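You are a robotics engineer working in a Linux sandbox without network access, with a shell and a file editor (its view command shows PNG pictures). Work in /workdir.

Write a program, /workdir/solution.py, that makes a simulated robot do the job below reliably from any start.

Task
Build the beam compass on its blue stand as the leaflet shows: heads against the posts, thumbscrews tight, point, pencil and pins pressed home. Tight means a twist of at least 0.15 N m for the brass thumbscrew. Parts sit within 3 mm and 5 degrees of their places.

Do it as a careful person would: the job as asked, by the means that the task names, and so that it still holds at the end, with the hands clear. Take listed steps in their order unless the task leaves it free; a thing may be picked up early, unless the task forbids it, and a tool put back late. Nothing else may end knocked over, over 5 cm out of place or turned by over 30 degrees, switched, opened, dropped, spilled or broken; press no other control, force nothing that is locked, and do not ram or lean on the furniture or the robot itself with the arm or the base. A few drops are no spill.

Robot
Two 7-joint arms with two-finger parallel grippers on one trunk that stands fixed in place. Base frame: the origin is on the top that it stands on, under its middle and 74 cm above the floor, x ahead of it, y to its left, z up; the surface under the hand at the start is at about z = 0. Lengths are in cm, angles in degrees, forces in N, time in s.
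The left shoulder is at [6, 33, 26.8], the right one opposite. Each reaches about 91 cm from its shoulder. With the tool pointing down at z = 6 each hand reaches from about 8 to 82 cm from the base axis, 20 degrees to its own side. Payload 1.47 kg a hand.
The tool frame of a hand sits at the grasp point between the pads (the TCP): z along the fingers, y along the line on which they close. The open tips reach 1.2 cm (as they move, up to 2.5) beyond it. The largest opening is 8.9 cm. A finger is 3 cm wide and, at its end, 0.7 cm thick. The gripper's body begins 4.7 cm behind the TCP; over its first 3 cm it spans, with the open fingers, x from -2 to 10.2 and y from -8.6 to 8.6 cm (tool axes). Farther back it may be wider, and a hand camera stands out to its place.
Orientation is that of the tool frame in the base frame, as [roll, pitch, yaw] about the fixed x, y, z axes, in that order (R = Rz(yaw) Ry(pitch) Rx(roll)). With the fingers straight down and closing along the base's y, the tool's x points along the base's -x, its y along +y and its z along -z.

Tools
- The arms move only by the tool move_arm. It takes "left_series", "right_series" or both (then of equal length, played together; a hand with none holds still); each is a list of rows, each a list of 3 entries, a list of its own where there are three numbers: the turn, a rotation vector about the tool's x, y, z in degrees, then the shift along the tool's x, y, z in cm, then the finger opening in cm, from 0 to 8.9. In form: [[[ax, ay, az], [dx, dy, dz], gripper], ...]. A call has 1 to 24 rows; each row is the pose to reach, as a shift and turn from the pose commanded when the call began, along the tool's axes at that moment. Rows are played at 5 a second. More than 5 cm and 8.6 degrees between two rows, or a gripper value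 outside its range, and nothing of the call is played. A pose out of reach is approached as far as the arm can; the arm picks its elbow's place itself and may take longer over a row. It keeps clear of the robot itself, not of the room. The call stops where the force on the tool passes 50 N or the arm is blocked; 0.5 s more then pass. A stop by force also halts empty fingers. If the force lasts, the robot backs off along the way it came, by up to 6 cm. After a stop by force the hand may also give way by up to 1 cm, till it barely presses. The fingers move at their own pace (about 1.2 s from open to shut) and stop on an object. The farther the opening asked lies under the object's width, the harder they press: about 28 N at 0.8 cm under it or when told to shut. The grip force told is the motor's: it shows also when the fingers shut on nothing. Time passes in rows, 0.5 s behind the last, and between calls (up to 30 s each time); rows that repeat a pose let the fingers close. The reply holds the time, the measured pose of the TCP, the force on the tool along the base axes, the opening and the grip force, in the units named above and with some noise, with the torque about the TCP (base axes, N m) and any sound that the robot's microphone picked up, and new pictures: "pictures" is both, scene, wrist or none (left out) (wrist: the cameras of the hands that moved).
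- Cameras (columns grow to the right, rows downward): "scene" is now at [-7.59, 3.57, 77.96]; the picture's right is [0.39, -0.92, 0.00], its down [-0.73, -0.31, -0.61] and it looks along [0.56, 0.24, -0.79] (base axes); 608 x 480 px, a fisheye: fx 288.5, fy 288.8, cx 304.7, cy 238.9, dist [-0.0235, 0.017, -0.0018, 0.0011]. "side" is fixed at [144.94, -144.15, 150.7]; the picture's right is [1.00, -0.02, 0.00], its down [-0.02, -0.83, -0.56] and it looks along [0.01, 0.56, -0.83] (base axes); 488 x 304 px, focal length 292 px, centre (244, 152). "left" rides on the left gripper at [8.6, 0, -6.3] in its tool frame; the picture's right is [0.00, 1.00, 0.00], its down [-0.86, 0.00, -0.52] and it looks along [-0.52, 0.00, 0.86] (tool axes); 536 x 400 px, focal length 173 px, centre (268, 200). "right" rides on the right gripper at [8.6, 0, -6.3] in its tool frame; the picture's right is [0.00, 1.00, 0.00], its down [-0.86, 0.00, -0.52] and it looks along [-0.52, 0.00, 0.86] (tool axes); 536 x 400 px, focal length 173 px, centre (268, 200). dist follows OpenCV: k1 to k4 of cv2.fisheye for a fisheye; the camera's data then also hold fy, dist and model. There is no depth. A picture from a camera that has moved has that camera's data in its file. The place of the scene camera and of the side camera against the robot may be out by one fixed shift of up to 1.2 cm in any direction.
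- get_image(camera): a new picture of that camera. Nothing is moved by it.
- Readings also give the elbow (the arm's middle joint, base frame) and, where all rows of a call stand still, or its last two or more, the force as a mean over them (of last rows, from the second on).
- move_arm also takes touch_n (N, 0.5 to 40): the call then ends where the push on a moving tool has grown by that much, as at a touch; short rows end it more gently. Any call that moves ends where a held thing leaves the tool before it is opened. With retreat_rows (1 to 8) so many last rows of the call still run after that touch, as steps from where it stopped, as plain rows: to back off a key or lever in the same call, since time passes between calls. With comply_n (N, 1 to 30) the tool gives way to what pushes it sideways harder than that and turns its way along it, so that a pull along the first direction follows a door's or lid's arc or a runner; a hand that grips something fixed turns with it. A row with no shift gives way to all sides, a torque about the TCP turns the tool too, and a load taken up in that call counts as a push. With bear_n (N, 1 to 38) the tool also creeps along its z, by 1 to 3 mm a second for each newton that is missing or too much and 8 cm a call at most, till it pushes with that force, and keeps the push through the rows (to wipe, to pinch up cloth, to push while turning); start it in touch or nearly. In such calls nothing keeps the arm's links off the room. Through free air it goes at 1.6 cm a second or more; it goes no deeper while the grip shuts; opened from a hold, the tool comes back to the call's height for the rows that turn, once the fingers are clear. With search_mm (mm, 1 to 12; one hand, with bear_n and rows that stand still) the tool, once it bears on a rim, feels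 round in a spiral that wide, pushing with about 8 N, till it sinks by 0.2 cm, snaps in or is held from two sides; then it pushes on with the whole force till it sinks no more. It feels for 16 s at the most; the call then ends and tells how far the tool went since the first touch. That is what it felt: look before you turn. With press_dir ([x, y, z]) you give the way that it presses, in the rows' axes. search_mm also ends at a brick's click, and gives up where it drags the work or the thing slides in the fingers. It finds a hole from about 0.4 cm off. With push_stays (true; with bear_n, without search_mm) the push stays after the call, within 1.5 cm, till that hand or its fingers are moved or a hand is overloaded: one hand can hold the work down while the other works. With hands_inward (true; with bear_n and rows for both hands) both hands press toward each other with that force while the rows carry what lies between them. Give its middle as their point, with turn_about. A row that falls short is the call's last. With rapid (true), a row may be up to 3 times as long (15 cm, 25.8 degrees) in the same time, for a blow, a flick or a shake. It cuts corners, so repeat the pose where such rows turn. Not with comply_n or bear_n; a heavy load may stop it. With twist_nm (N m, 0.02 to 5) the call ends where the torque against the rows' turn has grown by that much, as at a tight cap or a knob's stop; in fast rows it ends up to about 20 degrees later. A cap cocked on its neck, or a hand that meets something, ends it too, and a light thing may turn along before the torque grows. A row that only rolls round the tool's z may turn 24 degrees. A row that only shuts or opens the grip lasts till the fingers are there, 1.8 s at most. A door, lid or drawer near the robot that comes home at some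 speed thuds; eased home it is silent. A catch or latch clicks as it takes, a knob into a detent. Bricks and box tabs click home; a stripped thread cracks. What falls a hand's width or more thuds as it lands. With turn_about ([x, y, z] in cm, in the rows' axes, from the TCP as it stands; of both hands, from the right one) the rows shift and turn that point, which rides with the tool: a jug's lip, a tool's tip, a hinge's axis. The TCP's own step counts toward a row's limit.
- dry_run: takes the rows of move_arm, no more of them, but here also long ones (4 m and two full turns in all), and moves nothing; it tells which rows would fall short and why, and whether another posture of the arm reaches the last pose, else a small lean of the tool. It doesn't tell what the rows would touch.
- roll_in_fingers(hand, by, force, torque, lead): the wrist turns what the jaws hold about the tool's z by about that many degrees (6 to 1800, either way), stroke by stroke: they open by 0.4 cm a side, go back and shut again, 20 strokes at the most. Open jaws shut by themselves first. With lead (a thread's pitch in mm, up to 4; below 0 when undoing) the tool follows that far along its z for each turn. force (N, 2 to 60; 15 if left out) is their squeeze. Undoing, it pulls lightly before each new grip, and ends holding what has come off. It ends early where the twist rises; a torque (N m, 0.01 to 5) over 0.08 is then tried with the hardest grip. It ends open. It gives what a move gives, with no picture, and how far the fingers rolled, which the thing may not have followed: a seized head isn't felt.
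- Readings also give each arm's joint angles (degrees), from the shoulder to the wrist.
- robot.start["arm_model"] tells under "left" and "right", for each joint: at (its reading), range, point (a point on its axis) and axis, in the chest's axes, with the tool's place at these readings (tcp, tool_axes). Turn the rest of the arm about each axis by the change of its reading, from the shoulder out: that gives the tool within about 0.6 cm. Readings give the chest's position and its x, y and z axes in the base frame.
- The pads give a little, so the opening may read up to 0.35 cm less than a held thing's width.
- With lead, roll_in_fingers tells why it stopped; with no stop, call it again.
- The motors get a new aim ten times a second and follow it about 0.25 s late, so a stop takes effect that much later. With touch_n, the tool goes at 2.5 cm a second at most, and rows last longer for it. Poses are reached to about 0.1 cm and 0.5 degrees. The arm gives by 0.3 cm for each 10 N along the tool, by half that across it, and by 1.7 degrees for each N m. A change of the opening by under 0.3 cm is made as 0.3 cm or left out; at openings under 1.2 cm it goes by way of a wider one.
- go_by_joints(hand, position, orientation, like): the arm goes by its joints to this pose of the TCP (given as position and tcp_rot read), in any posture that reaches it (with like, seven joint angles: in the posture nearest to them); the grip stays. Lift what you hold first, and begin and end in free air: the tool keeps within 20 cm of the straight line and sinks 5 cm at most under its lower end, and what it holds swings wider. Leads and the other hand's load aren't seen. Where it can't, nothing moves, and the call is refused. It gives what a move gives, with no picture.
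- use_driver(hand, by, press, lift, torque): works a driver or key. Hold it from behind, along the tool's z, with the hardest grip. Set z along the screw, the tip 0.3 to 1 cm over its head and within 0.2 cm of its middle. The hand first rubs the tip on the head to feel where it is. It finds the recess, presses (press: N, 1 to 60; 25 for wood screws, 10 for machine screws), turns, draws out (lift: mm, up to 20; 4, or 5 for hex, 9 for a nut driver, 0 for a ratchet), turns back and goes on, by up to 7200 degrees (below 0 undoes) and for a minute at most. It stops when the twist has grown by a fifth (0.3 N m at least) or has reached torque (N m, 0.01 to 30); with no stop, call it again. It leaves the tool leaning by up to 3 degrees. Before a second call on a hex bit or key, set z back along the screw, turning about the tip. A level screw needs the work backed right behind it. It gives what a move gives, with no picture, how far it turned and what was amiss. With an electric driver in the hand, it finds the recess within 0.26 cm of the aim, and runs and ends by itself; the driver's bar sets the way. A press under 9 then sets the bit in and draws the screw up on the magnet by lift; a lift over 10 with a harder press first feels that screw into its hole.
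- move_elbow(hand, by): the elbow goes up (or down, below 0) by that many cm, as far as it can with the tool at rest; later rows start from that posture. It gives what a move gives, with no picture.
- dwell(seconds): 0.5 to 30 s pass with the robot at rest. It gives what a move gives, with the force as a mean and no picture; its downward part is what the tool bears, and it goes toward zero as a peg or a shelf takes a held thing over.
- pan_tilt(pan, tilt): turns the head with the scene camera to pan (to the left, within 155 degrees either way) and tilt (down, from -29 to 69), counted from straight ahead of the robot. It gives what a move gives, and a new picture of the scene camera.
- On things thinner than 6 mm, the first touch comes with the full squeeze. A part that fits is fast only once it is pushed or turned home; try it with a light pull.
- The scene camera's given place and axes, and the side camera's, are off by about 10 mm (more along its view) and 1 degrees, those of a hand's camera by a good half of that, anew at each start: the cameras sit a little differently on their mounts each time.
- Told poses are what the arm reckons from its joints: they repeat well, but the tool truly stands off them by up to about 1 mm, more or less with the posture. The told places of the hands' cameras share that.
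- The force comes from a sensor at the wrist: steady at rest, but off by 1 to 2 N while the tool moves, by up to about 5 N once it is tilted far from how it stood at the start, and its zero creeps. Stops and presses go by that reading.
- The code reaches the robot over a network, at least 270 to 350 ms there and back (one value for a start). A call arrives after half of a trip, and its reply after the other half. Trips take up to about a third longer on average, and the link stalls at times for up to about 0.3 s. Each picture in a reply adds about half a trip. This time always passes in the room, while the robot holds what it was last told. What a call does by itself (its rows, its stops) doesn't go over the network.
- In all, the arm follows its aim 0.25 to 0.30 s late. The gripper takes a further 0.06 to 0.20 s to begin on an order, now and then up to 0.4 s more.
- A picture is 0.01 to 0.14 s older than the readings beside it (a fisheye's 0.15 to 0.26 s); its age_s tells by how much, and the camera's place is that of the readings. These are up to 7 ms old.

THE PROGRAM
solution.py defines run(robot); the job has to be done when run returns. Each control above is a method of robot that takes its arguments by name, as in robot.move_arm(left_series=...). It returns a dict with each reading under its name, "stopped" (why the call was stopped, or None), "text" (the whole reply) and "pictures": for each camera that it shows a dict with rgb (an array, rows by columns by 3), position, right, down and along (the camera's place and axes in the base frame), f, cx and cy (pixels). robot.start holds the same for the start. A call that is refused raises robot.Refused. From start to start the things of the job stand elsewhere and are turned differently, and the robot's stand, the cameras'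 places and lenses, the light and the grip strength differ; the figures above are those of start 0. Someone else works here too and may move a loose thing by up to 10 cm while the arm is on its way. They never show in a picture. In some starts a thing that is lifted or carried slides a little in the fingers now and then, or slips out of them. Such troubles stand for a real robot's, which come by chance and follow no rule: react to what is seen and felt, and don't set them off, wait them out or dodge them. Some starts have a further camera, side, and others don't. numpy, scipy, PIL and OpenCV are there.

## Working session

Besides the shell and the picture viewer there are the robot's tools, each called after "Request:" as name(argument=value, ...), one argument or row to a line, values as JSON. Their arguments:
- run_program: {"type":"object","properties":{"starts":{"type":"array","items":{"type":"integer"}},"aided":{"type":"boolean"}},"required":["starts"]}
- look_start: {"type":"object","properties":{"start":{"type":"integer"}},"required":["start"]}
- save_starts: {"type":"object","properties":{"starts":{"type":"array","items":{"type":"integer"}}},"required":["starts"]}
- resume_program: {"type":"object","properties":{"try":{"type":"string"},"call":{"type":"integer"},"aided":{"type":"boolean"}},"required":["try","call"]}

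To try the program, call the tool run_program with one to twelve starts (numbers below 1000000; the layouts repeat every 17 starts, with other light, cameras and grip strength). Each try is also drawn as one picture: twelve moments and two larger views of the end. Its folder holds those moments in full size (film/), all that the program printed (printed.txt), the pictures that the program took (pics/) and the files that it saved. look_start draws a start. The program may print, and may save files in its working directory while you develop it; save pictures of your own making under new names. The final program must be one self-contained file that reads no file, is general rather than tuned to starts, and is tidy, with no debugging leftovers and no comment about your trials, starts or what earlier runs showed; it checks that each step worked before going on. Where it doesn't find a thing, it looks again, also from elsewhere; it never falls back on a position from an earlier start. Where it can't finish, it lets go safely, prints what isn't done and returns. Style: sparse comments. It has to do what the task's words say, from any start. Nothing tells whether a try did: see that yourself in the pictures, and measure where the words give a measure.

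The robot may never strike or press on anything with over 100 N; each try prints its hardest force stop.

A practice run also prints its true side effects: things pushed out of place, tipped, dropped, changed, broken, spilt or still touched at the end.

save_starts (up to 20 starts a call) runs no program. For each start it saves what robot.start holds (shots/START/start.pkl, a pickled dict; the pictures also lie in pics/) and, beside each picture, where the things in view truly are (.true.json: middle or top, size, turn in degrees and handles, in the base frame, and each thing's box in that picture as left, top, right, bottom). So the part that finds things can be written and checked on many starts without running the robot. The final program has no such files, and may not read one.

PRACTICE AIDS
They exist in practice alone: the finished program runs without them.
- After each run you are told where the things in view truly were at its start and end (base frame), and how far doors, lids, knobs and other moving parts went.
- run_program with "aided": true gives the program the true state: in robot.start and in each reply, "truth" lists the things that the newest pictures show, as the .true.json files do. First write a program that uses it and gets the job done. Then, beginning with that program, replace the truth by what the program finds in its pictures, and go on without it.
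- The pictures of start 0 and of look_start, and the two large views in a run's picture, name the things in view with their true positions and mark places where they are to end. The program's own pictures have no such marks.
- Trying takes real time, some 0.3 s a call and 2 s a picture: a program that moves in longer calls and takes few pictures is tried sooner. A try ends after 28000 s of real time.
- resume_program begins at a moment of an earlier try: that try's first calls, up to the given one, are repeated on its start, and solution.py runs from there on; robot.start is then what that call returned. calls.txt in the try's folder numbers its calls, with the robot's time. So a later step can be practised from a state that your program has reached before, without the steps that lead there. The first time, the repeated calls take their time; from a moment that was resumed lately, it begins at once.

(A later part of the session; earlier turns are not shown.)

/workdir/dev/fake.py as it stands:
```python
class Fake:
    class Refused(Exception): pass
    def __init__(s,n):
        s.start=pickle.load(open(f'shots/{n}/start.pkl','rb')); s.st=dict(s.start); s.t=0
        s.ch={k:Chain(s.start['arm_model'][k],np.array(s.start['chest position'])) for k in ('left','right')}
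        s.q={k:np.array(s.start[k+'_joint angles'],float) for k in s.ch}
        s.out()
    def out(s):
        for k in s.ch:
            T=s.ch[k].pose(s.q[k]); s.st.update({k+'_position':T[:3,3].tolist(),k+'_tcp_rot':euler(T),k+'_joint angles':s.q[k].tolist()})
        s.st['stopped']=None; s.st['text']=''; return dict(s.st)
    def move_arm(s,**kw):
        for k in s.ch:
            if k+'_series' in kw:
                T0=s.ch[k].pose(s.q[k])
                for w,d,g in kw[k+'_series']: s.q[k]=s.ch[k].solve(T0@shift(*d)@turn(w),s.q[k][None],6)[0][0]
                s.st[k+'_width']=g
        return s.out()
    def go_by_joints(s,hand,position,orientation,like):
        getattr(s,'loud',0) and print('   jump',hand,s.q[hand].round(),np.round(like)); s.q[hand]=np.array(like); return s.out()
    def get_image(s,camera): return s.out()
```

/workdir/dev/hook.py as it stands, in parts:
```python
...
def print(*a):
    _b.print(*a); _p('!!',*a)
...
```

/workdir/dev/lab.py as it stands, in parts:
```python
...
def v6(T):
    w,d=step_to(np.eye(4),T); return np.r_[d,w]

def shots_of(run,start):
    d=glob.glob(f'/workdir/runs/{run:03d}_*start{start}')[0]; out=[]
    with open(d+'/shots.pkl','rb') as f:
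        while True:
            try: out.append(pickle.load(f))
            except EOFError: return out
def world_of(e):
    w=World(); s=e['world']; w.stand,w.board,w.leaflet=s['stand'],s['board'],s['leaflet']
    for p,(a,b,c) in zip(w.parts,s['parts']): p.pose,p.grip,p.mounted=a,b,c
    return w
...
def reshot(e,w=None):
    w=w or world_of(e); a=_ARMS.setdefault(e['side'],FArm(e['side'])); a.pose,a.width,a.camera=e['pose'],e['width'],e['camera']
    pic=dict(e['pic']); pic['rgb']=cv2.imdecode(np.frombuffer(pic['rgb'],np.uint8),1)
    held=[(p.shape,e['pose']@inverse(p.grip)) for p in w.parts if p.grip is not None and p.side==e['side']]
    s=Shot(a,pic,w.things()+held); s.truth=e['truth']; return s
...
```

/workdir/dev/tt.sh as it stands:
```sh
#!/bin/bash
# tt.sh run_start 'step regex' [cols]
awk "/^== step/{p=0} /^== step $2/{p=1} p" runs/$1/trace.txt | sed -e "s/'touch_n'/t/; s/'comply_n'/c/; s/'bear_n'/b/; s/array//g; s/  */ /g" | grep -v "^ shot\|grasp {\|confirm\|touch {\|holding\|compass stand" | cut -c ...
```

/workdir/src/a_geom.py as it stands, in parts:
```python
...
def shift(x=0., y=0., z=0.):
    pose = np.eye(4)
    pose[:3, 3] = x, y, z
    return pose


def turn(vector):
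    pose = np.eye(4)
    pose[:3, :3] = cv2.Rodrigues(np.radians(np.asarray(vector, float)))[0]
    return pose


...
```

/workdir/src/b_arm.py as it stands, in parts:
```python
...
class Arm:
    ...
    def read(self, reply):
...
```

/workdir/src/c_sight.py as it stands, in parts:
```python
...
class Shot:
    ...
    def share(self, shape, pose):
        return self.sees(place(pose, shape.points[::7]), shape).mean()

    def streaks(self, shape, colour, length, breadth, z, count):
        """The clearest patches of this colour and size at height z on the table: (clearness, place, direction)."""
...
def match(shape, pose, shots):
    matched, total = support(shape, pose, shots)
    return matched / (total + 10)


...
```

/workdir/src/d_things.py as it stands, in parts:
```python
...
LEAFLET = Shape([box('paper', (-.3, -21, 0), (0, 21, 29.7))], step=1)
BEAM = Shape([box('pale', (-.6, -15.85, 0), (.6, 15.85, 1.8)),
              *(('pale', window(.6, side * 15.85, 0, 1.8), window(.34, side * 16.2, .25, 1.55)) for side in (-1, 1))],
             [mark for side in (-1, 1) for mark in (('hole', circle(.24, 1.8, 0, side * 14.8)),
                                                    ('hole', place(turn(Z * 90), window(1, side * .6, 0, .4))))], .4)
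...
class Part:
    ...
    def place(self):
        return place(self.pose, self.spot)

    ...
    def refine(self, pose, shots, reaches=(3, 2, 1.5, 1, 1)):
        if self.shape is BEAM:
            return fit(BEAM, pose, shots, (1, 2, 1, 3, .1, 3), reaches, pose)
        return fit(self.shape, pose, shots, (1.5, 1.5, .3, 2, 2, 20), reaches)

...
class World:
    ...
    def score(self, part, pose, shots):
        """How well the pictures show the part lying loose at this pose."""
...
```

```bash
cd /workdir && dev/tt.sh 054_start17 'seat_beam' 190 | head -70; echo; dev/tt.sh 054_start18 'seat_beam' 190 | head -24; grep -l CLOSE runs/054_*/trace.txt; grep -B8 -A3 CLOSE runs/054_*/trace.txt | cut -c1-220 | head -30
```

```text
== step seat_beam the beam t=44 cpu 21 real 119
 sight 0.29 0.28 0.16 0.00 beam [ 51.93 -1.77 2.76 175.23 -32.86 3.06] m=0.65 [14, 15] err [-1.74 -4.3 0.06] tilt 0
 sight 0.39 0.31 0.30 0.29 beam [ 51.65 4.33 5.36 -0.04 -0.19 158.3 ] m=0.39 [16] err [-2.05 1.83 4.46] tilt 0
 sight 0.16 0.12 0.02 0.00 beam [ 52.07 3.77 6.09 0.11 0.58 158.82] m=0.16 [17, 18] err [-1.63 1.27 5.19] tilt 0
 sight 0.15 0.09 0.00 0.00 beam [ 54.51 10.08 5.84 0.32 1.69 158.94] m=0.15 [19, 20] err [0.82 7.59 4.94] tilt 0
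 sight 0.23 0.18 0.17 0.16 beam [ 24.56 23.97 3.69 -69.3 69.11 68.97] m=0.24 [21] err [-29.14 22.37 1.89] tilt 0
 sight 0.37 0.24 0.24 0.22 beam [ 23.98 7.26 1.98 127.06 -1.47 127.08] m=0.52 [22] err [-28.82 4.75 0.18] tilt 0
 sight 0.55 0.55 0.54 0.49 beam [ 23.54 2.47 2.08 126. 0.99 125.99] m=0.72 [23, 24, 25] err [-29.26 -0.04 0.28] tilt 0
 sight 0.57 0.56 0.35 0.00 beam [ 23.49 1.88 2.27 126.95 -0.74 126.95] m=0.70 [26, 27, 28] err [-29.31 -0.63 0.47] tilt 0
 plan fetch the beam 0.0s cost 1000 None
 plan roll the beam 3.4s cost 1000 None
 SHOVE the beam
 l shove {t: 4} off [-0.03 -0.01 -0. ] at [26.56 -6.35 4.49] F [-0.1 -0.1 0.1] w 0.0 
 l shove {t: 4} off [0. 0.01 0.05] at [25.56 -2.46 4.54] F [ 0.6 -0.3 0.5] w 0.0 
 sight 0.31 0.29 0.29 0.14 beam [ 24.65 8.26 -0.13 0. -0.9 179.08] m=0.77 [29, 30, 31, 32] err [-29.05 5.75 -1.03] tilt 0
 sight 0.16 0.11 0.10 0.10 beam [ 26.32 11. 1.3 -126.96 6.13 127.14] m=0.17 [33, 34, 35, 36] err [-28.27 8.54 -0.5 ] tilt 0
 sight 0.38 0.34 0.30 0.29 beam [ 54.17 3.9 0.89 0.14 0.86 158.12] m=0.38 [37] err [ 0.48 1.41 -0.01] tilt 0
 sight 0.18 0.00 0.00 0.00 beam [ 64.28 13.87 1.92 -179.67 -0.12 0.08] m=0.18 [38, 39] err [10.58 11.38 -0.78] tilt 0
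 sight 0.21 0.19 0.18 0.00 beam [ 55.98 8.97 2.71 172.19 -31.95 -1.45] m=0.34 [40, 41] err [2.25 6.4 0.01] tilt 0
 sight 0.24 0.23 0.22 0.20 beam [24.81 23.36 1. -1.32 -1.33 90.49] m=0.27 [42] err [-28.92 20.86 0.1 ] tilt 0
 sight 0.33 0.33 0.32 0.21 beam [ 56.56 12.02 2.87 176.77 -33.88 0.01] m=0.34 [43] err [2.86 9.52 0.17] tilt 0
 sight 0.65 0.54 0.43 0.33 beam [ 53.6 2.53 1.02 -0.03 -0.09 158.5 ] m=0.65 [44, 45] err [-0.1 0.03 0.12] tilt 0
 sight 0.04 0.00 0.00 0.00 beam [ 44.47 31.91 2.59 170.92 49.62 -7.06] m=0.13 [46, 47] err [-9.29 29.37 -0.11] tilt 0
 sight 0.22 0.00 0.00 0.00 beam [ 53.25 6.27 3.76 175.12 -32.49 -0.58] m=0.22 [48, 49] err [-0.46 3.74 1.06] tilt 0
 sight 0.34 0.32 0.31 0.22 beam [ 52.67 4.83 9.03 -175.18 32.4 -0.56] m=0.35 [50] err [-1.02 2.36 6.33] tilt 0
 sight 0.19 0.16 0.00 0.00 beam [ 52.77 4.96 9.35 -174.5 32.87 -0.69] m=0.19 [51, 52] err [-0.91 2.49 6.65] tilt 0
 sight 0.12 0.08 0.00 0.00 beam [ 55.35 11.24 9.43 -172.25 27.78 -21.76] m=0.12 [53, 54] err [1.88 8.77 6.76] tilt 0
 sight 0.20 0.16 0.12 0.12 beam [ 28.54 35.22 9.93 99.87 41.75 -98.95] m=0.20 [55] err [-25.78 32.07 8.13] tilt 0
 sight 0.27 0.26 0.22 0.15 beam [ 23.86 23.68 6.15 1.96 3.37 118.63] m=0.33 [56] err [-29.8 21.21 5.25] tilt 0
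 sight 0.15 0.14 0.13 0.12 beam [ 21.31 26.89 1.76 69.77 -68.65 68.88] m=0.15 [57] err [-32.38 23.49 -0.04] tilt 0
 sight 0.50 0.35 0.31 0.31 beam [ 53.99 3.4 1.77 176.29 -33.25 4.81] m=0.67 [58] err [ 0.34 0.88 -0.93] tilt 0
 sight 0.06 0.00 0.00 0.00 beam [ 48.31 -21.4 1.34 0.13 4.41 176.65] m=0.14 [59, 60] err [ -5.39 -23.86 0.44] tilt 0
 sight 0.20 0.11 0.09 0.00 beam [ 54.74 6.06 9.11 -175.65 33.03 0.99] m=0.22 [61, 62] err [1.03 3.58 6.41] tilt 0
 sight 0.47 0.43 0.36 0.34 beam [ 53.65 2.69 0.82 -0.09 -0.39 158.93] m=0.47 [63] err [-0.06 0.19 -0.08] tilt 0
 sight 0.10 0.00 0.00 0.00 beam [ 47.45 -20.71 1.98 124.41 -7.75 124.49] m=0.14 [64, 65] err [ -5.36 -23.3 0.18] tilt 0
 sight 0.08 0.00 0.00 0.00 beam [ 63.6 22.92 3.1 177.99 7.25 0.14] m=0.08 [66, 67] err [ 9.9 20.4 0.4] tilt 0
 sight 0.67 0.64 0.64 0.57 beam [ 53.84 2.87 3.28 -176.2 32.86 4.73] m=0.74 [68] err [0.09 0.39 0.59] tilt 0
 sight 0.04 0.00 0.00 0.00 beam [ 48.11 -22.09 1.03 0.09 3.67 177.15] m=0.14 [69, 70] err [ -5.59 -24.55 0.13] tilt 0
 sight 0.12 0.00 0.00 0.00 beam [ 64.7 11.73 0.78 -126.41 -1.94 126.4 ] m=0.12 [71, 72] err [10.1 9.23 -1.02] tilt 0
!! the beam: it is not to be seen
 sight 0.28 0.21 0.14 0.00 beam [ 57.15 14.85 1.94 115.14 -21.26 114.79] m=0.28 [73, 74] err [ 4.28 12.01 0.14] tilt 0
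 sight 0.63 0.33 red [ 29.73 22.49 0.93 -0.3 1.01 -74.47] m=0.63 [73, 74] err [-0.01 0.08 0.02] tilt 0
 sight 0.59 0.23 0.19 0.13 thumbscrew [38.53 36.01 0.99 0.12 -0.02 1.28] m=0.59 [73, 74] err [0.03 0.01 0.09] tilt 0
 sight 0.41 0.12 0.06 pencil [48.48 28.1 0.86 -0.14 0.71 -0.34] m=0.41 [73, 74] err [-0.07 0.11 -0.08] tilt 1
 sight 0.57 0.44 0.31 0.29 stop pin [ 44.73 33.61 1.55 11.86 -89.41 11.87] m=0.57 [73, 74] err [-0.12 0.13 0.05] tilt 90
 sight 0.28 0.26 0.13 0.05 beam [ 23.4 5.2 1.12 126.88 -1.03 126.89] m=0.78 [75, 76, 77, 78] err [-29.4 2.68 -0.68] tilt 0
 sight 0.39 0.38 0.34 0.31 beam [ 51.65 4.37 5.42 0. 0.03 158.23] m=0.39 [79] err [-2.05 1.87 4.52] tilt 0
 sight 0.16 0.00 0.00 0.00 beam [ 52.14 4.1 6.1 0.33 1.75 159.23] m=0.16 [80, 81] err [-1.55 1.62 5.2 ] tilt 0
 sight 0.20 0.00 0.00 0.00 beam [ 63.14 16.33 1.79 -126.3 2.17 -126.22] m=0.20 [82, 83] err [10.34 13.83 -0.01] tilt 0
 sight 0.24 0.24 0.23 0.15 beam [28.15 27.72 6.1 -0.96 -0.97 90.69] m=0.24 [84] err [-25.57 25.22 5.2 ] tilt 0
 sight 0.32 0.32 0.32 0.32 beam [ 56.25 12.33 3.14 -176.45 32.79 -0.16] m=0.33 [85] err [2.55 9.84 0.44] tilt 0
 sight 0.65 0.53 0.42 0.26 beam [ 53.63 2.55 1.06 0.01 0.26 158.63] m=0.65 [86, 87] err [-0.07 0.05 0.16] tilt 0
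 sight 0.14 0.00 0.00 0.00 beam [ 63.02 14.06 1.79 126.78 1.46 126.78] m=0.14 [88, 89] err [10.22 11.56 -0.01] tilt 0
 sight 0.23 0.19 0.00 0.00 beam [ 60.49 23.01 2.5 -0.01 -4.28 178.99] m=0.23 [90, 91] err [ 6.79 20.47 1.6 ] tilt 0
 sight 0.43 0.33 0.29 0.22 beam [ 54.23 4.24 2.53 176.89 -33.25 0.04] m=0.43 [92] err [ 0.53 1.74 -0.17] tilt 0
 sight 0.07 0.00 0.00 0.00 beam [ 48.38 -21.24 1.55 0.16 5.41 176.69] m=0.14 [93, 94] err [ -5.32 -23.69 0.65] tilt 0
 sight 0.15 0.14 0.00 0.00 beam [ 57.11 15.93 9.13 176.74 -33.48 -0.75] m=0.17 [95, 96] err [ 3.4 13.43 6.43] tilt 0
 sight 0.18 0.17 0.14 0.12 beam [ 28.63 35.61 10.17 100.23 41.72 -99.61] m=0.18 [97] err [-25.69 32.46 8.37] tilt 0
 sight 0.27 0.25 0.25 0.18 beam [ 24.48 24.13 6.46 1.56 2.68 118.84] m=0.33 [98] err [-29.19 21.65 5.56] tilt 0
 sight 0.16 0.15 0.14 0.13 beam [ 20.65 25.94 1.29 -69.13 68.99 68.06] m=0.16 [99] err [-33.04 24.34 -0.51] tilt 0
 sight 0.32 0.31 0.30 0.06 beam [ 54.87 6.88 6.65 -0.83 -4.14 158.78] m=0.32 [100] err [1.15 4.33 5.74] tilt 0
 sight 0.26 0.21 0.01 0.00 beam [ 60.45 9.9 2.75 -0.01 -0.62 179.96] m=0.26 [101, 102] err [6.75 7.4 1.85] tilt 0
 sight 0.18 0.00 0.00 0.00 beam [ 51.8 2.1 8.09 173. -32.15 -1.24] m=0.18 [103, 104] err [-1.92 -0.46 5.4 ] tilt 0
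 sight 0.46 0.36 0.34 0.33 beam [ 53.62 2.62 0.82 -0.11 -0.49 159.09] m=0.46 [105] err [-0.08 0.12 -0.08] tilt 0
 sight 0.55 0.54 0.15 beam [ 53.68 2.9 0.73 0.23 -0.17 158.88] m=0.59 [106, 107] err [-0.02 0.4 -0.17] tilt 0
 plan fetch the beam 0.5s cost 17 ('pick', ([53.68, 2.9 , 3.77]), ([-179.82, -0.09, 68.88]), 'put z', ([ 0., 0., -1.]), 'x', ([-0., -1., 0.]), 'grip', ([0. , 0. , 2.84]))
 check_grip d=[-0.08 0. 0.01] beam [35.98 5.42 11.73 0.2 0.01 -0.53] m=0.80 [111] err [-0.12 0.01 -0.17] tilt 0
 l lower {t: 4, c: 1.5} off [-0.06 -0.07 0.42] at [39. 5.14 9.39] F [-0.1 0. -0.1] w 1.2 TOUCH 
 l lower {b: 6, c: 1} off [ 0.02 0. -0.01] at [39.02 5.14 9.38] F [-1.3 -0.1 6.6] w 1.2 
 locate d=[ 0.03 -0.02 -0.02] beam [39.01 5.17 6.48 0.05 -0.11 -0.05] m=0.58 [112, 113] err [ 0.01 0.17 -0.22] tilt 0

== step seat_beam the beam t=43 cpu 20 real 112
 sight 0.59 0.59 0.48 0.09 beam [ 51.75 9.22 0.95 0. 0.06 179.12] m=0.59 [14, 15] err [-0.05 0.02 0.05] tilt 0
 plan fetch the beam 1.7s cost 9 ('pick', ([51.75, 9.22, 3.75]), ([180. , 0.04, 89.12]), 'put z', ([ 0., 0., -1.]), 'x', ([ 0., -1., 0.]), 'grip', ([0. , 0. , 2.84]))
!! the beam: the fingers did not close on it
 sight 0.46 0.16 0.05 0.02 beam [ 47.74 -5.65 3.1 178.4 -1.89 5.83] m=0.55 [18, 19] err [-0.2 -9.88 0.4 ] tilt 0
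 sight 0.65 red [35.91 28.29 1. 0.09 0.41 5.94] m=0.65 [18, 19] err [0.07 0.02 0.09] tilt 0
 sight 0.52 0.12 thumbscrew [ 36.1 42.91 1.1 -90.15 -26.2 -121.87] m=0.52 [18, 19] err [-0. -0. 0.01] tilt 74
 sight 0.45 0.10 0.03 pencil [48.51 27.93 0.89 -0.62 0.75 0.05] m=0.45 [18, 19] err [-0.04 -0.03 -0.04] tilt 1
 sight 0.70 0.30 0.28 0.19 stop pin [ 44.78 42.72 1.49 -47.19 -81.03 -47.01] m=0.70 [18, 19] err [ 0.04 -0.03 -0.01] tilt 90
 sight 0.57 0.51 0.40 0.36 beam [ 48.04 4.16 1.14 -0. 0.59 179. ] m=0.57 [20, 21] err [ 0.04 -0.04 0.24] tilt 0
 sight 0.60 0.60 0.49 0.44 beam [ 48. 4.2 0.97 -0.01 0.18 178.94] m=0.60 [22, 23] err [-0. -0. 0.07] tilt 0
 plan fetch the beam 0.6s cost 10 ('pick', ([48. , 4.2 , 3.77]), ([180. , 0.12, 88.94]), 'put z', ([ 0., 0., -1.]), 'x', ([-0., -1., 0.]), 'grip', ([0. , 0. , 2.84]))
 check_grip d=[-0.04 0. 0.01] beam [35.93 5.03 11.74 0.22 0.01 -0.36] m=0.81 [27] err [-0.07 0.03 0.04] tilt 1
 l lower {t: 4, c: 1.5} off [ 0. -0.03 0.62] at [39.01 5.04 9.54] F [-0.7 0.2 1.9] w 1.19 TOUCH 
 l lower {b: 6, c: 1} off [0. 0. 0.] at [39.01 5.04 9.54] F [-0.7 -0.5 4.7] w 1.19 
 locate d=[-0.03 0.03 -0.03] beam [38.94 5.1 6.59 0.04 0.06 -0.35] m=0.58 [28, 29] err [-0.06 0.09 -0.11] tilt 0
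 felt -0.08 seat_beam
runs/054_start21/trace.txt
runs/054_start21/trace.txt-      inspect d=[ 0.    0.03 -0.12] thumbscrew [39.08 -5.52  8.38 -0.14  0.88 -0.47] m=0.45 [53, 54] err [ 0.11 -0.01 -0.11] tilt 0
runs/054_start21/trace.txt-      r touch {'touch_n': 3} off [-0.05  0.03  0.66] at [39.09 -5.48 15.11] F [0.2 0.3 0.5] w 0.0  TOUCH 
runs/054_start21/trace.txt-      felt -0.04 feel
runs/054_start21/trace.txt-== step tighten the left thumbscrew t=481 cpu 90 real 1163
runs/054_start21/trace.txt-   shot 55 l t=682 tighten>insert>fetch>find>close_ups>look
runs/054_start21/trace.txt-   shot 56 l t=685 tighten>insert>fetch>find>close_ups>look
runs/054_start21/trace.txt-      sight 0.56 0.56 0.16 0.11 thumbscrew [  35.04   35.61    1.17  -74.62  -42.99 -101.06] m=0.56 [55, 56] err [0.06 0.05 0.09] tilt 73
runs/054_start21/trace.txt-   plan fetch the left thumbscrew 1.6s cost 131 ('pick', array([37.67, 40.13,  3.69]), array([-179.75,  -72.92, -120.45]), 'put z', array([-0., -0., -1.]), 'x', array([ 0.5 ,  0.87, -0.  ]), 'g
runs/054_start21/trace.txt:      CLOSE -0.0 l [ 125.1  -54.1 -156.1   90.5   12.   104.8 -152.4] tighten>insert>fetch>pick>reach
runs/054_start21/trace.txt:      CLOSE -0.1 l [ 125.   -54.1 -156.1   90.5   12.   104.8 -152.3] tighten>insert>fetch>pick>grasp>grip
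runs/054_start21/trace.txt-   shot 57 l t=698 tighten>insert>fetch>pick>grasp
runs/054_start21/trace.txt-      confirm d=[ 0.05  0.03 -0.  ] thumbscrew [ 35.09  35.64   1.14 -37.87  65.76  51.16] m=0.55 [57] err [0.1  0.08 0.06] tilt 73
runs/054_start21/trace.txt-      l grasp {'touch_n': 5} off [-0.06  0.01  0.01] at [38.14 40.99  3.99] F [ 0.5 -1.1 -1.5] w 3.59   
```

```bash
cd /workdir && cat dev/t_v.py; grep -n "beam" runs/054_start17/trace.txt | head -5 | cut -c1-200; python3 dev/t_v.py 54 17 0 1 14 15 16 44 45 48 49
```

```text
exec(open('dev/lab.py').read())
run,start=int(sys.argv[1]),int(sys.argv[2]); S=shots_of(run,start); ims=[]
for n in map(int,sys.argv[3:]):
    e=S[n]; im=cv2.imdecode(np.frombuffer(e['pic']['rgb'],np.uint8),1)[...,::-1].copy()
    cv2.putText(im,'%d %s'%(n,e['tag'][-40:]),(3,14),0,.45,(255,255,255),1); ims.append(im)
tile(ims,min(3,len(ims)) if len(ims)!=4 else 2)
14:      sight 0.38 0.34 0.00 0.00 beam [ 50.67  -0.88   2.12 114.91 -21.24 114.44] m=0.38 [0, 1] err [-2.19 -3.72  0.32] tilt 0
36:== step seat_beam the beam t=44 cpu 21 real 119
37:   shot 14 l t=89 seat_beam>fetch>find>close_ups>look
38:   shot 15 l t=92 seat_beam>fetch>find>close_ups>look
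39:      sight 0.29 0.28 0.16 0.00 beam [ 51.93  -1.77   2.76 175.23 -32.86   3.06] m=0.65 [14, 15] err [-1.74 -4.3   0.06] tilt 0
```

View /workdir/d/o.png

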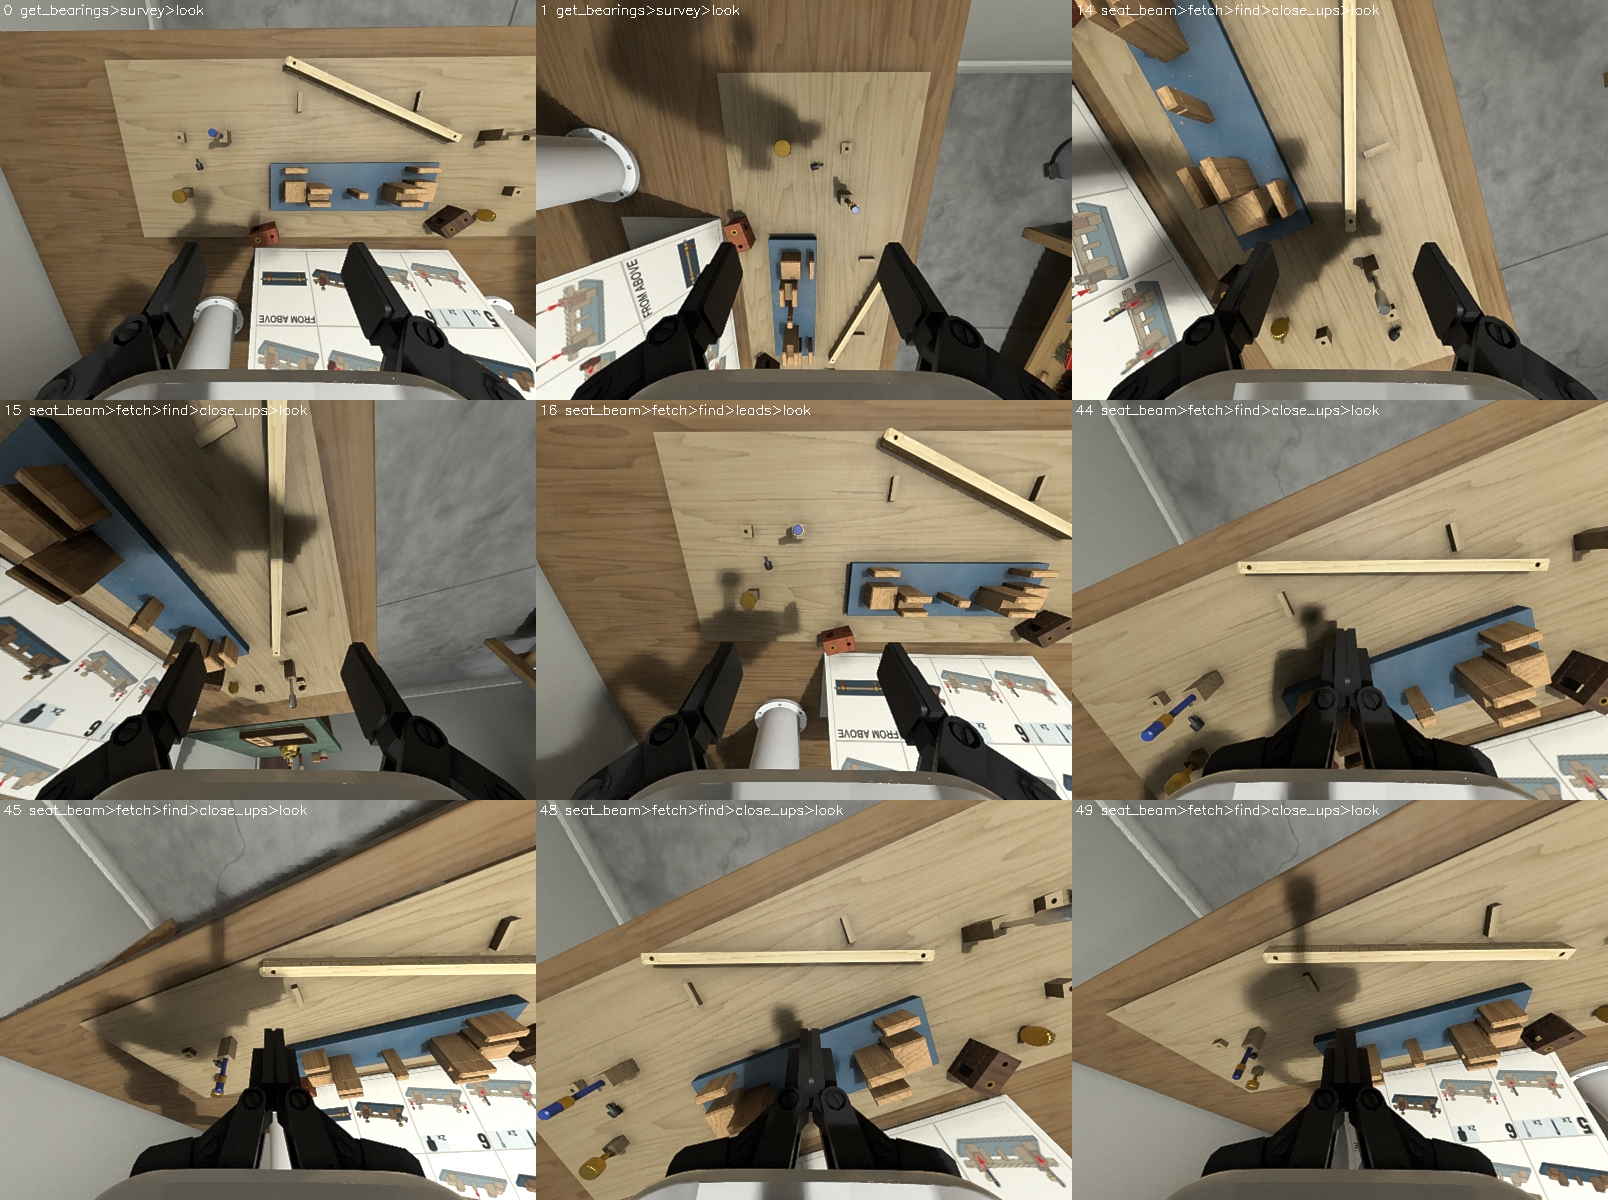

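```bash
cd /workdir && cat > dev/t_b1.py <<'E'
exec(open('dev/lab.py').read())
S=shots_of(54,17); true=shift(53.7,2.5,.9)@turn(Z*158.9)
for ns in ((0,1),(14,15),(16,),(37,),(38,39),(44,45),(46,47),(48,49),(64,65)):
    w=world_of(S[ns[0]]); sh=[reshot(S[n],w) for n in ns]; b=w.parts[0]
    p=b.refine(true,sh)
    print(ns,'true: match %.2f score %.2f'%(match(BEAM,p,sh),w.score(b,p,sh)),[round(s.share(BEAM,p),2) for s in sh],v6(p)[:3])
    for s in sh: print('     ',[(round(c,2),pt.round(1),round(y)) for c,pt,y in s.streaks(BEAM,'pale',32,1.2,2.7,4)])
E
python3 dev/t_b1.py | sed 's/np.float64//g; s/array//g'; python3 dev/t_v.py 54 17 37 38 39 46 47 23
```

```text
Traceback (most recent call last):
ValueError: not enough values to unpack (expected 2, got 0)

During handling of the above exception, another exception occurred:

Traceback (most recent call last):
  File "/workdir/dev/t_b1.py", line 6, in <module>
    print(ns,'true: match %.2f score %.2f'%(match(BEAM,p,sh),w.score(b,p,sh)),[round(s.share(BEAM,p),2) for s in sh],v6(p)[:3])
                                                             ~~~~~~~^^^^^^^^
  File "/workdir/src/d_things.py", line 170, in score
    height = points[:, 2].min() - self.floor(points).min()
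                                  ~~~~~~~~~~^^^^^^^^
  File "/workdir/src/d_things.py", line 155, in floor
    local, hull = place(inverse(pose), points)[..., :2], shape.hulls[0][:, :2]
                        ~~~~~~~^^^^^^
  File "/workdir/src/a_geom.py", line 50, in inverse
    return np.linalg.inv(pose)
           ~~~~~~~~~~~~~^^^^^^
numpy.linalg.LinAlgError: 0-dimensional array given. Array must be at least two-dimensional
```

View /workdir/d/o.png

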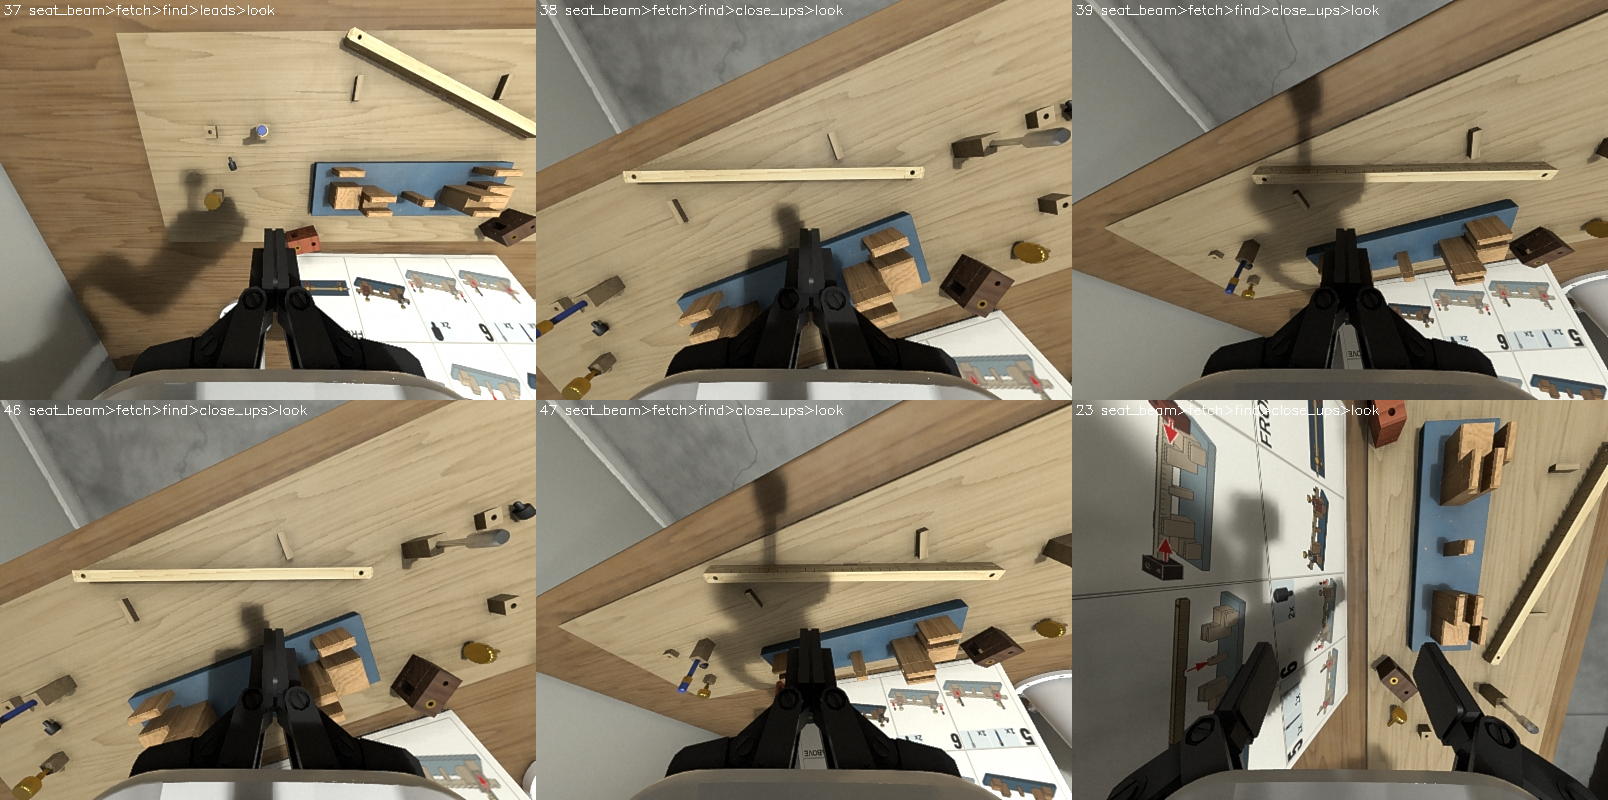

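```bash
cd /workdir && cat > dev/t_b1.py <<'E'
exec(open('dev/lab.py').read())
S=shots_of(54,17); true=shift(53.7,2.5,.9)@turn(Z*158.9)
for ns in ((0,1),(14,15),(16,),(37,),(38,39),(44,45),(46,47),(48,49),(64,65)):
    e=S[max(ns[0],14)]; w=world_of(e)
    for n in ns: S[n]['camera']=e['camera']
    sh=[reshot(S[n],w) for n in ns]; b=w.parts[0]
    p=b.refine(true,sh); p2=b.refine(b.refine(true,sh,(8,5,3,2)),sh)
    print(ns,'true: match %.2f score %.2f'%(match(BEAM,p,sh),w.score(b,p,sh)),[round(s.share(BEAM,p),2) for s in sh],v6(p)[:3],'rough',v6(p2),'%.2f %.2f'%(match(BEAM,p2,sh),w.score(b,p2,sh)))
    for s in sh: print('     ',[(round(c,2),pt.round(1),round(y)) for c,pt,y in s.streaks(BEAM,'pale',32,1.2,2.7,4)])
E
python3 dev/t_b1.py | sed 's/np.float64//g; s/array//g'
```

```text
(0, 1) true: match 0.29 score 0.00 [(1.0), (0.27)] [54.14  2.54 -0.03] rough [ 53.59   2.76   0.56  -0.24  -1.22 158.76] 0.46 0.00
      [((0.81), ([53.8,  3.5,  2.7]), 68), ((0.42), ([63.8, 61.8,  2.7]), 90), ((0.42), ([63.8, 59.2,  2.7]), 90), ((0.41), ([63.8, 52.8,  2.7]), 90)]
      [((0.26), ([55.8,  9.5,  2.7]), 71), ((0.26), ([51.8, -2.2,  2.7]), 71), ((0.26), ([52.8,  0.8,  2.7]), 71), ((0.26), ([57.2, 13.8,  2.7]), 71)]
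(14, 15) true: match 0.74 score 0.00 [(0.66), (0.79)] [53.68  2.68  0.64] rough [ 53.66   2.61   0.56  -0.21  -1.08 158.82] 0.75 0.00
      [((0.59), ([52.5, -0.5,  2.7]), 68), ((0.58), ([51.5, -3. ,  2.7]), 68), ((0.58), ([50. , -6.8,  2.7]), 68), ((0.54), ([53.8,  2.8,  2.7]), 68)]
      [((0.59), ([53.8,  2.8,  2.7]), 68), ((0.51), ([50.2, -6.2,  2.7]), 68), ((0.17), ([ 35.5, -16.8,   2.7]), 57), ((0.17), ([ 30.5, -24.5,   2.7]), 57)]
(16,) true: match 0.43 score 0.00 [(0.87)] [53.67  2.46  0.68] rough [ 53.57   2.46   0.86   0.06   0.43 158.05] 0.43 0.43
      [((0.76), ([54.2,  4.2,  2.7]), 68), ((0.15), ([60. , 28.5,  2.7]), 85), ((0.14), ([30.8, 36. ,  2.7]), 87), ((0.14), ([31. , 40. ,  2.7]), 87)]
(37,) true: match 0.43 score 0.43 [(0.83)] [53.53  2.39  0.98] rough [ 53.53   2.38   0.97   0.1    0.64 158.21] 0.43 0.43
      [((0.75), ([54.2,  4.2,  2.7]), 68), ((0.15), ([60. , 28.2,  2.7]), 85), ((0.15), ([55.5, 60.5,  2.7]), 90), ((0.14), ([55.5, 58. ,  2.7]), 90)]
(38, 39) true: match 0.57 score 0.00 [(1.0), (1.0)] [53.55  2.75  0.44] rough [ 53.55   2.75   0.44   0.03  -0.06 158.88] 0.57 0.00
      [((0.74), ([53.8,  3. ,  2.7]), 68), ((0.13), ([63.8, 14.2,  2.7]), 90), ((0.13), ([ 48.8, -21.2,   2.7]), 87), ((0.13), ([63.8, 11.5,  2.7]), 90)]
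      [((0.64), ([54.2,  3.8,  2.7]), 68), ((0.54), ([51. , -4.2,  2.7]), 68), ((0.37), ([39.8, 37. ,  2.7]), 125), ((0.37), ([41. , 35.2,  2.7]), 125)]
(44, 45) true: match 0.65 score 0.65 [(1.0), (0.75)] [53.6   2.53  1.02] rough [ 53.6    2.53   1.02  -0.02  -0.09 158.5 ] 0.65 0.65
      [((0.81), ([53.8,  2.8,  2.7]), 68), ((0.15), ([ 25.8, -17.5,   2.7]), 52), ((0.15), ([ 28.5, -14. ,   2.7]), 52), ((0.15), ([ 31.2, -10.5,   2.7]), 52)]
      [((0.63), ([54.5,  5. ,  2.7]), 68), ((0.42), ([57.5, 11.8,  2.7]), 65), ((0.32), ([60.5, 18.8,  2.7]), 65), ((0.3), ([63.8, 25.5,  2.7]), 90)]
(46, 47) true: match 0.59 score 0.00 [(1.0), (1.0)] [53.62  2.87  0.51] rough [ 53.62   2.87   0.51   0.06   0.01 158.93] 0.59 0.00
      [((0.74), ([53.8,  3. ,  2.7]), 68), ((0.14), ([ 48.8, -21.2,   2.7]), 87), ((0.14), ([63.8, 13.2,  2.7]), 90), ((0.13), ([63.2, 24.8,  2.7]), 95)]
      [((0.7), ([54. ,  3.2,  2.7]), 68), ((0.25), ([44.2, 31.2,  2.7]), 125), ((0.25), ([39.2, 38.2,  2.7]), 125), ((0.25), ([41. , 35.8,  2.7]), 125)]
(48, 49) true: match 0.59 score 0.00 [(1.0), (1.0)] [53.68  2.83  0.59] rough [ 53.68   2.83   0.59  -0.15  -0.56 158.78] 0.59 0.00
      [((0.78), ([53.8,  3. ,  2.7]), 68), ((0.43), ([57.8, 13. ,  2.7]), 68), ((0.18), ([63.8, 16.2,  2.7]), 90), ((0.17), ([63.5, 26.2,  2.7]), 95)]
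      [((0.7), ([54.2,  4. ,  2.7]), 68), ((0.45), ([58.2, 14.2,  2.7]), 68), ((0.3), ([42.2, 34. ,  2.7]), 131), ((0.3), ([34.5, 43.5,  2.7]), 128)]
(64, 65) true: match 0.59 score 0.00 [(1.0), (1.0)] [53.65  2.9   0.64] rough [ 53.67   2.93   0.65   0.06  -0.19 158.94] 0.59 0.00
      [((0.74), ([53.8,  3. ,  2.7]), 68), ((0.14), ([ 48.8, -21.5,   2.7]), 87), ((0.12), ([63.8, 15. ,  2.7]), 90), ((0.11), ([61.5,  7. ,  2.7]), 79)]
      [((0.69), ([54. ,  3.2,  2.7]), 68), ((0.52), ([50.8, -4.8,  2.7]), 68), ((0.27), ([39.8, 37.8,  2.7]), 123), ((0.27), ([44.2, 30.8,  2.7]), 123)]
```

```bash
cd /workdir && grep -h "camera\|get_bearings d" runs/054_start17/trace.txt | cut -c1-200; for d in runs/052_* runs/054_*; do echo -n "$d "; grep -B1 -m1 "plan fetch the beam" $d/trace.txt | head -1 | sed 's/.*m=/m=/' ; done; python3 - <<'E'
exec(open('/workdir/dev/lab.py').read())
import os
for run in (52,54):
  for d in sorted(glob.glob(f'runs/{run:03d}_*')):
    if not os.path.exists(d+'/shots.pkl'): continue
    s=int(d.split('start')[1]); S=shots_of(run,s); e=S[-1]; T=[t for x in S for t in (x['truth'] or []) if 'leaflet' in t['name']]
    L=e['world']['leaflet']; print(run,s,v6(L),place(L,LEAFLET.centre), T and (T[0]['centre'],T[0]['yaw']))
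E
```

```text
      get_bearings d=[-0.22  0.12 -0.14] compass stand [38.95  5.09 -0.14  0.    0.01 -0.08] m=0.44 [0, 1, 2, 3, 4, 5, 6] err [-0.05  0.09 -0.14] tilt 0
      camera [-0.2  -0.04 -0.18  0.22 -0.64  0.22]
      get_bearings d=[-0.01  0.05 -0.05] compass stand [38.94  5.14 -0.2   0.05  0.02  0.04] m=0.45 [0, 1, 2, 3, 4, 5, 6] err [-0.06  0.14 -0.2 ] tilt 0
      camera [-0.11 -0.04 -0.16  0.18 -0.91  0.04]
      get_bearings d=[-0.17 -0.08 -0.01] None [38.78  5.08 -0.21  0.05  0.02 -0.12] m=0.44 [0, 1] 
      get_bearings d=[ 0.88 -0.48 -0.01] compass stand [39.07  4.91 -0.01 -0.    0.   -0.07] m=0.47 [7, 8, 9, 10, 11, 12, 13] err [ 0.07 -0.09 -0.01] tilt 0
      camera [ 0.56 -0.7  -0.09  0.39  0.11 -0.04]
      get_bearings d=[-0.01 -0.02 -0.01] compass stand [39.05  4.89 -0.01 -0.02 -0.    0.03] m=0.47 [7, 8, 9, 10, 11, 12, 13] err [ 0.05 -0.11 -0.01] tilt 0
      camera [ 0.52 -0.69 -0.07  0.4   0.24 -0.07]
      get_bearings d=[-0.15  0.01 -0.  ] None [38.91  4.89 -0.02 -0.02 -0.    0.21] m=0.49 [7, 8] 
runs/052_start10 m=0.63 [14, 15] err [-0.01  0.07  0.  ] tilt 0
runs/052_start12 m=0.55 [14, 15] err [-0.17  0.06 -0.21] tilt 2
runs/052_start13 m=0.53 [15, 16] err [ 0.01 -0.    0.06] tilt 2
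runs/052_start15 m=0.60 [14, 15] err [-0.11  0.16  0.03] tilt 0
runs/052_start16 m=0.59 [14, 15] err [-0.05  0.14 -0.05] tilt 2
runs/052_start20 m=0.60 [14, 15] err [ 0.01 -0.08  0.08] tilt 2
runs/052_start28 m=0.54 [14, 15] err [-0.12  0.05 -0.07] tilt 0
runs/052_start31 m=0.66 [15, 16] err [-0.02  0.08  0.06] tilt 0
runs/052_start6 m=0.50 [14, 15] err [-0.01  0.02  0.07] tilt 0
runs/052_start7 m=0.60 [14, 15] err [-0.05 -0.04  0.02] tilt 2
runs/052_start8 m=0.64 [14, 15] err [-0.02 -0.   -0.01] tilt 0
runs/052_start9 m=0.62 [14, 15] err [-0.05  0.02  0.02] tilt 2
runs/054_start13 m=0.53 [15, 16] err [ 0.01 -0.08  0.02] tilt 2
runs/054_start17 m=0.70 [26, 27, 28] err [-29.31  -0.63   0.47] tilt 0
runs/054_start18 m=0.59 [14, 15] err [-0.05  0.02  0.05] tilt 0
runs/054_start21 m=0.56 [14, 15] err [-0.05 -0.04 -0.03] tilt 2
runs/054_start22 m=0.59 [14, 15] err [ 0.06 -0.14  0.09] tilt 0
runs/054_start23 m=0.60 [14, 15] err [0.05 0.09 0.06] tilt 0
runs/054_start24 m=0.51 [14, 15] err [-0.04  0.03 -0.  ] tilt 2
runs/054_start26 m=0.58 [15, 16] err [-0.06  0.09  0.06] tilt 2
runs/054_start27 m=0.66 [14, 15] err [ 0.01  0.03 -0.04] tilt 0
runs/054_start30 m=0.51 [14, 15] err [-0.14 -0.09  0.13] tilt 2
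runs/054_start37 m=0.51 [14, 15] err [-0.05  0.01 -0.02] tilt 2
runs/054_start48 52 10 [ 26.79   3.28   0.82   0.34 -29.98   1.32] [19.24  3.1  13.6 ] ([16.8, 2.8, 13.3], 91.0)
52 12 [ 26.36   2.62   0.79  -0.4  -29.26  -1.52] [18.97  2.82 13.67] ([16.2, 2.0, 13.3], 88.0)
52 13 [ 26.47  -2.98   1.04  -0.17 -30.43  -0.25] [18.82 -2.92 13.77] ([17.1, -2.9, 13.3], 89.0)
52 15 [ 26.25   3.49   1.09   0.45 -29.82   1.77] [18.73  3.25 13.9 ] ([16.7, 3.3, 13.3], 92.0)
52 16 [ 26.41  -1.09   0.72  -0.36 -28.32  -1.54] [19.24 -0.91 13.72] ([16.8, -1.6, 13.3], 91.0)
52 20 [ 27.29   0.11   0.84   0.42 -29.69   1.46] [19.8  -0.09 13.66] ([16.4, -1.1, 13.3], 91.0)
52 28 [ 26.13  -4.     0.9    0.58 -30.17   2.14] [18.54 -4.29 13.67] ([16.5, -5.3, 13.3], 92.0)
52 31 [ 26.73   2.05   0.89   0.36 -30.22   1.6 ] [19.13  1.85 13.64] ([16.7, 2.1, 13.3], 91.0)
52 6 [ 26.46   3.71   0.72   0.34 -28.89   0.92] [19.16  3.56 13.64] ([16.5, 2.8, 13.3], 91.0)
52 7 [ 25.69   1.21   0.72  -0.52 -28.61  -2.18] [18.45  1.48 13.69] ([16.2, 1.0, 13.3], 88.0)
52 8 [ 25.93  -1.98   0.7    0.11 -29.33   0.28] [18.52 -2.03 13.58] ([16.1, -2.3, 13.3], 91.0)
52 9 [ 25.85   0.28   0.72   0.1  -29.56   0.52] [18.39  0.23 13.56] ([15.7, 0.0, 13.3], 90.0)
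54 13 [ 26.27  -3.12   1.    -0.18 -30.18  -0.29] [18.68 -3.06 13.76] ([17.1, -2.9, 13.3], 89.0)
54 17 [ 25.31   1.86   0.59  -0.2  -29.39  -0.88] [17.9   1.97 13.45] ([15.7, 2.4, 13.3], 89.0)
54 18 [ 26.47   3.3    0.96  -0.19 -30.27  -0.6 ] [18.85  3.39 13.71] ([16.1, 3.4, 13.3], 88.0)
54 21 [ 27.     0.78   0.8   -0.15 -29.42  -0.61] [19.57  0.86 13.66] ([16.6, 0.3, 13.3], 90.0)
54 22 [ 26.75  -0.52   1.    -0.19 -29.69  -0.94] [19.27 -0.4  13.83] ([16.7, 0.4, 13.3], 89.0)
54 23 [ 27.05   3.99   0.99   0.36 -30.1    1.58] [19.47  3.79 13.76] ([16.5, 2.8, 13.3], 91.0)
54 24 [ 26.23   0.88   0.81  -0.23 -30.31  -0.66] [18.6   0.98 13.56] ([16.2, 1.0, 13.3], 88.0)
54 26 [ 25.95   0.45   0.8    0.17 -29.98   0.81] [18.4   0.36 13.58] ([15.7, 0.0, 13.3], 90.0)
54 27 [ 27.03   3.3    0.78   0.32 -29.64   1.24] [19.56  3.13 13.61] ([16.8, 2.8, 13.3], 91.0)
54 30 [ 27.29  -2.53   0.77  -0.46 -29.67  -1.96] [19.81 -2.29 13.6 ] ([17.1, -2.9, 13.3], 89.0)
54 37 [ 26.94  -0.2    0.8    0.41 -29.59   1.33] [19.48 -0.39 13.64] ([16.4, -1.1, 13.3], 91.0)
```

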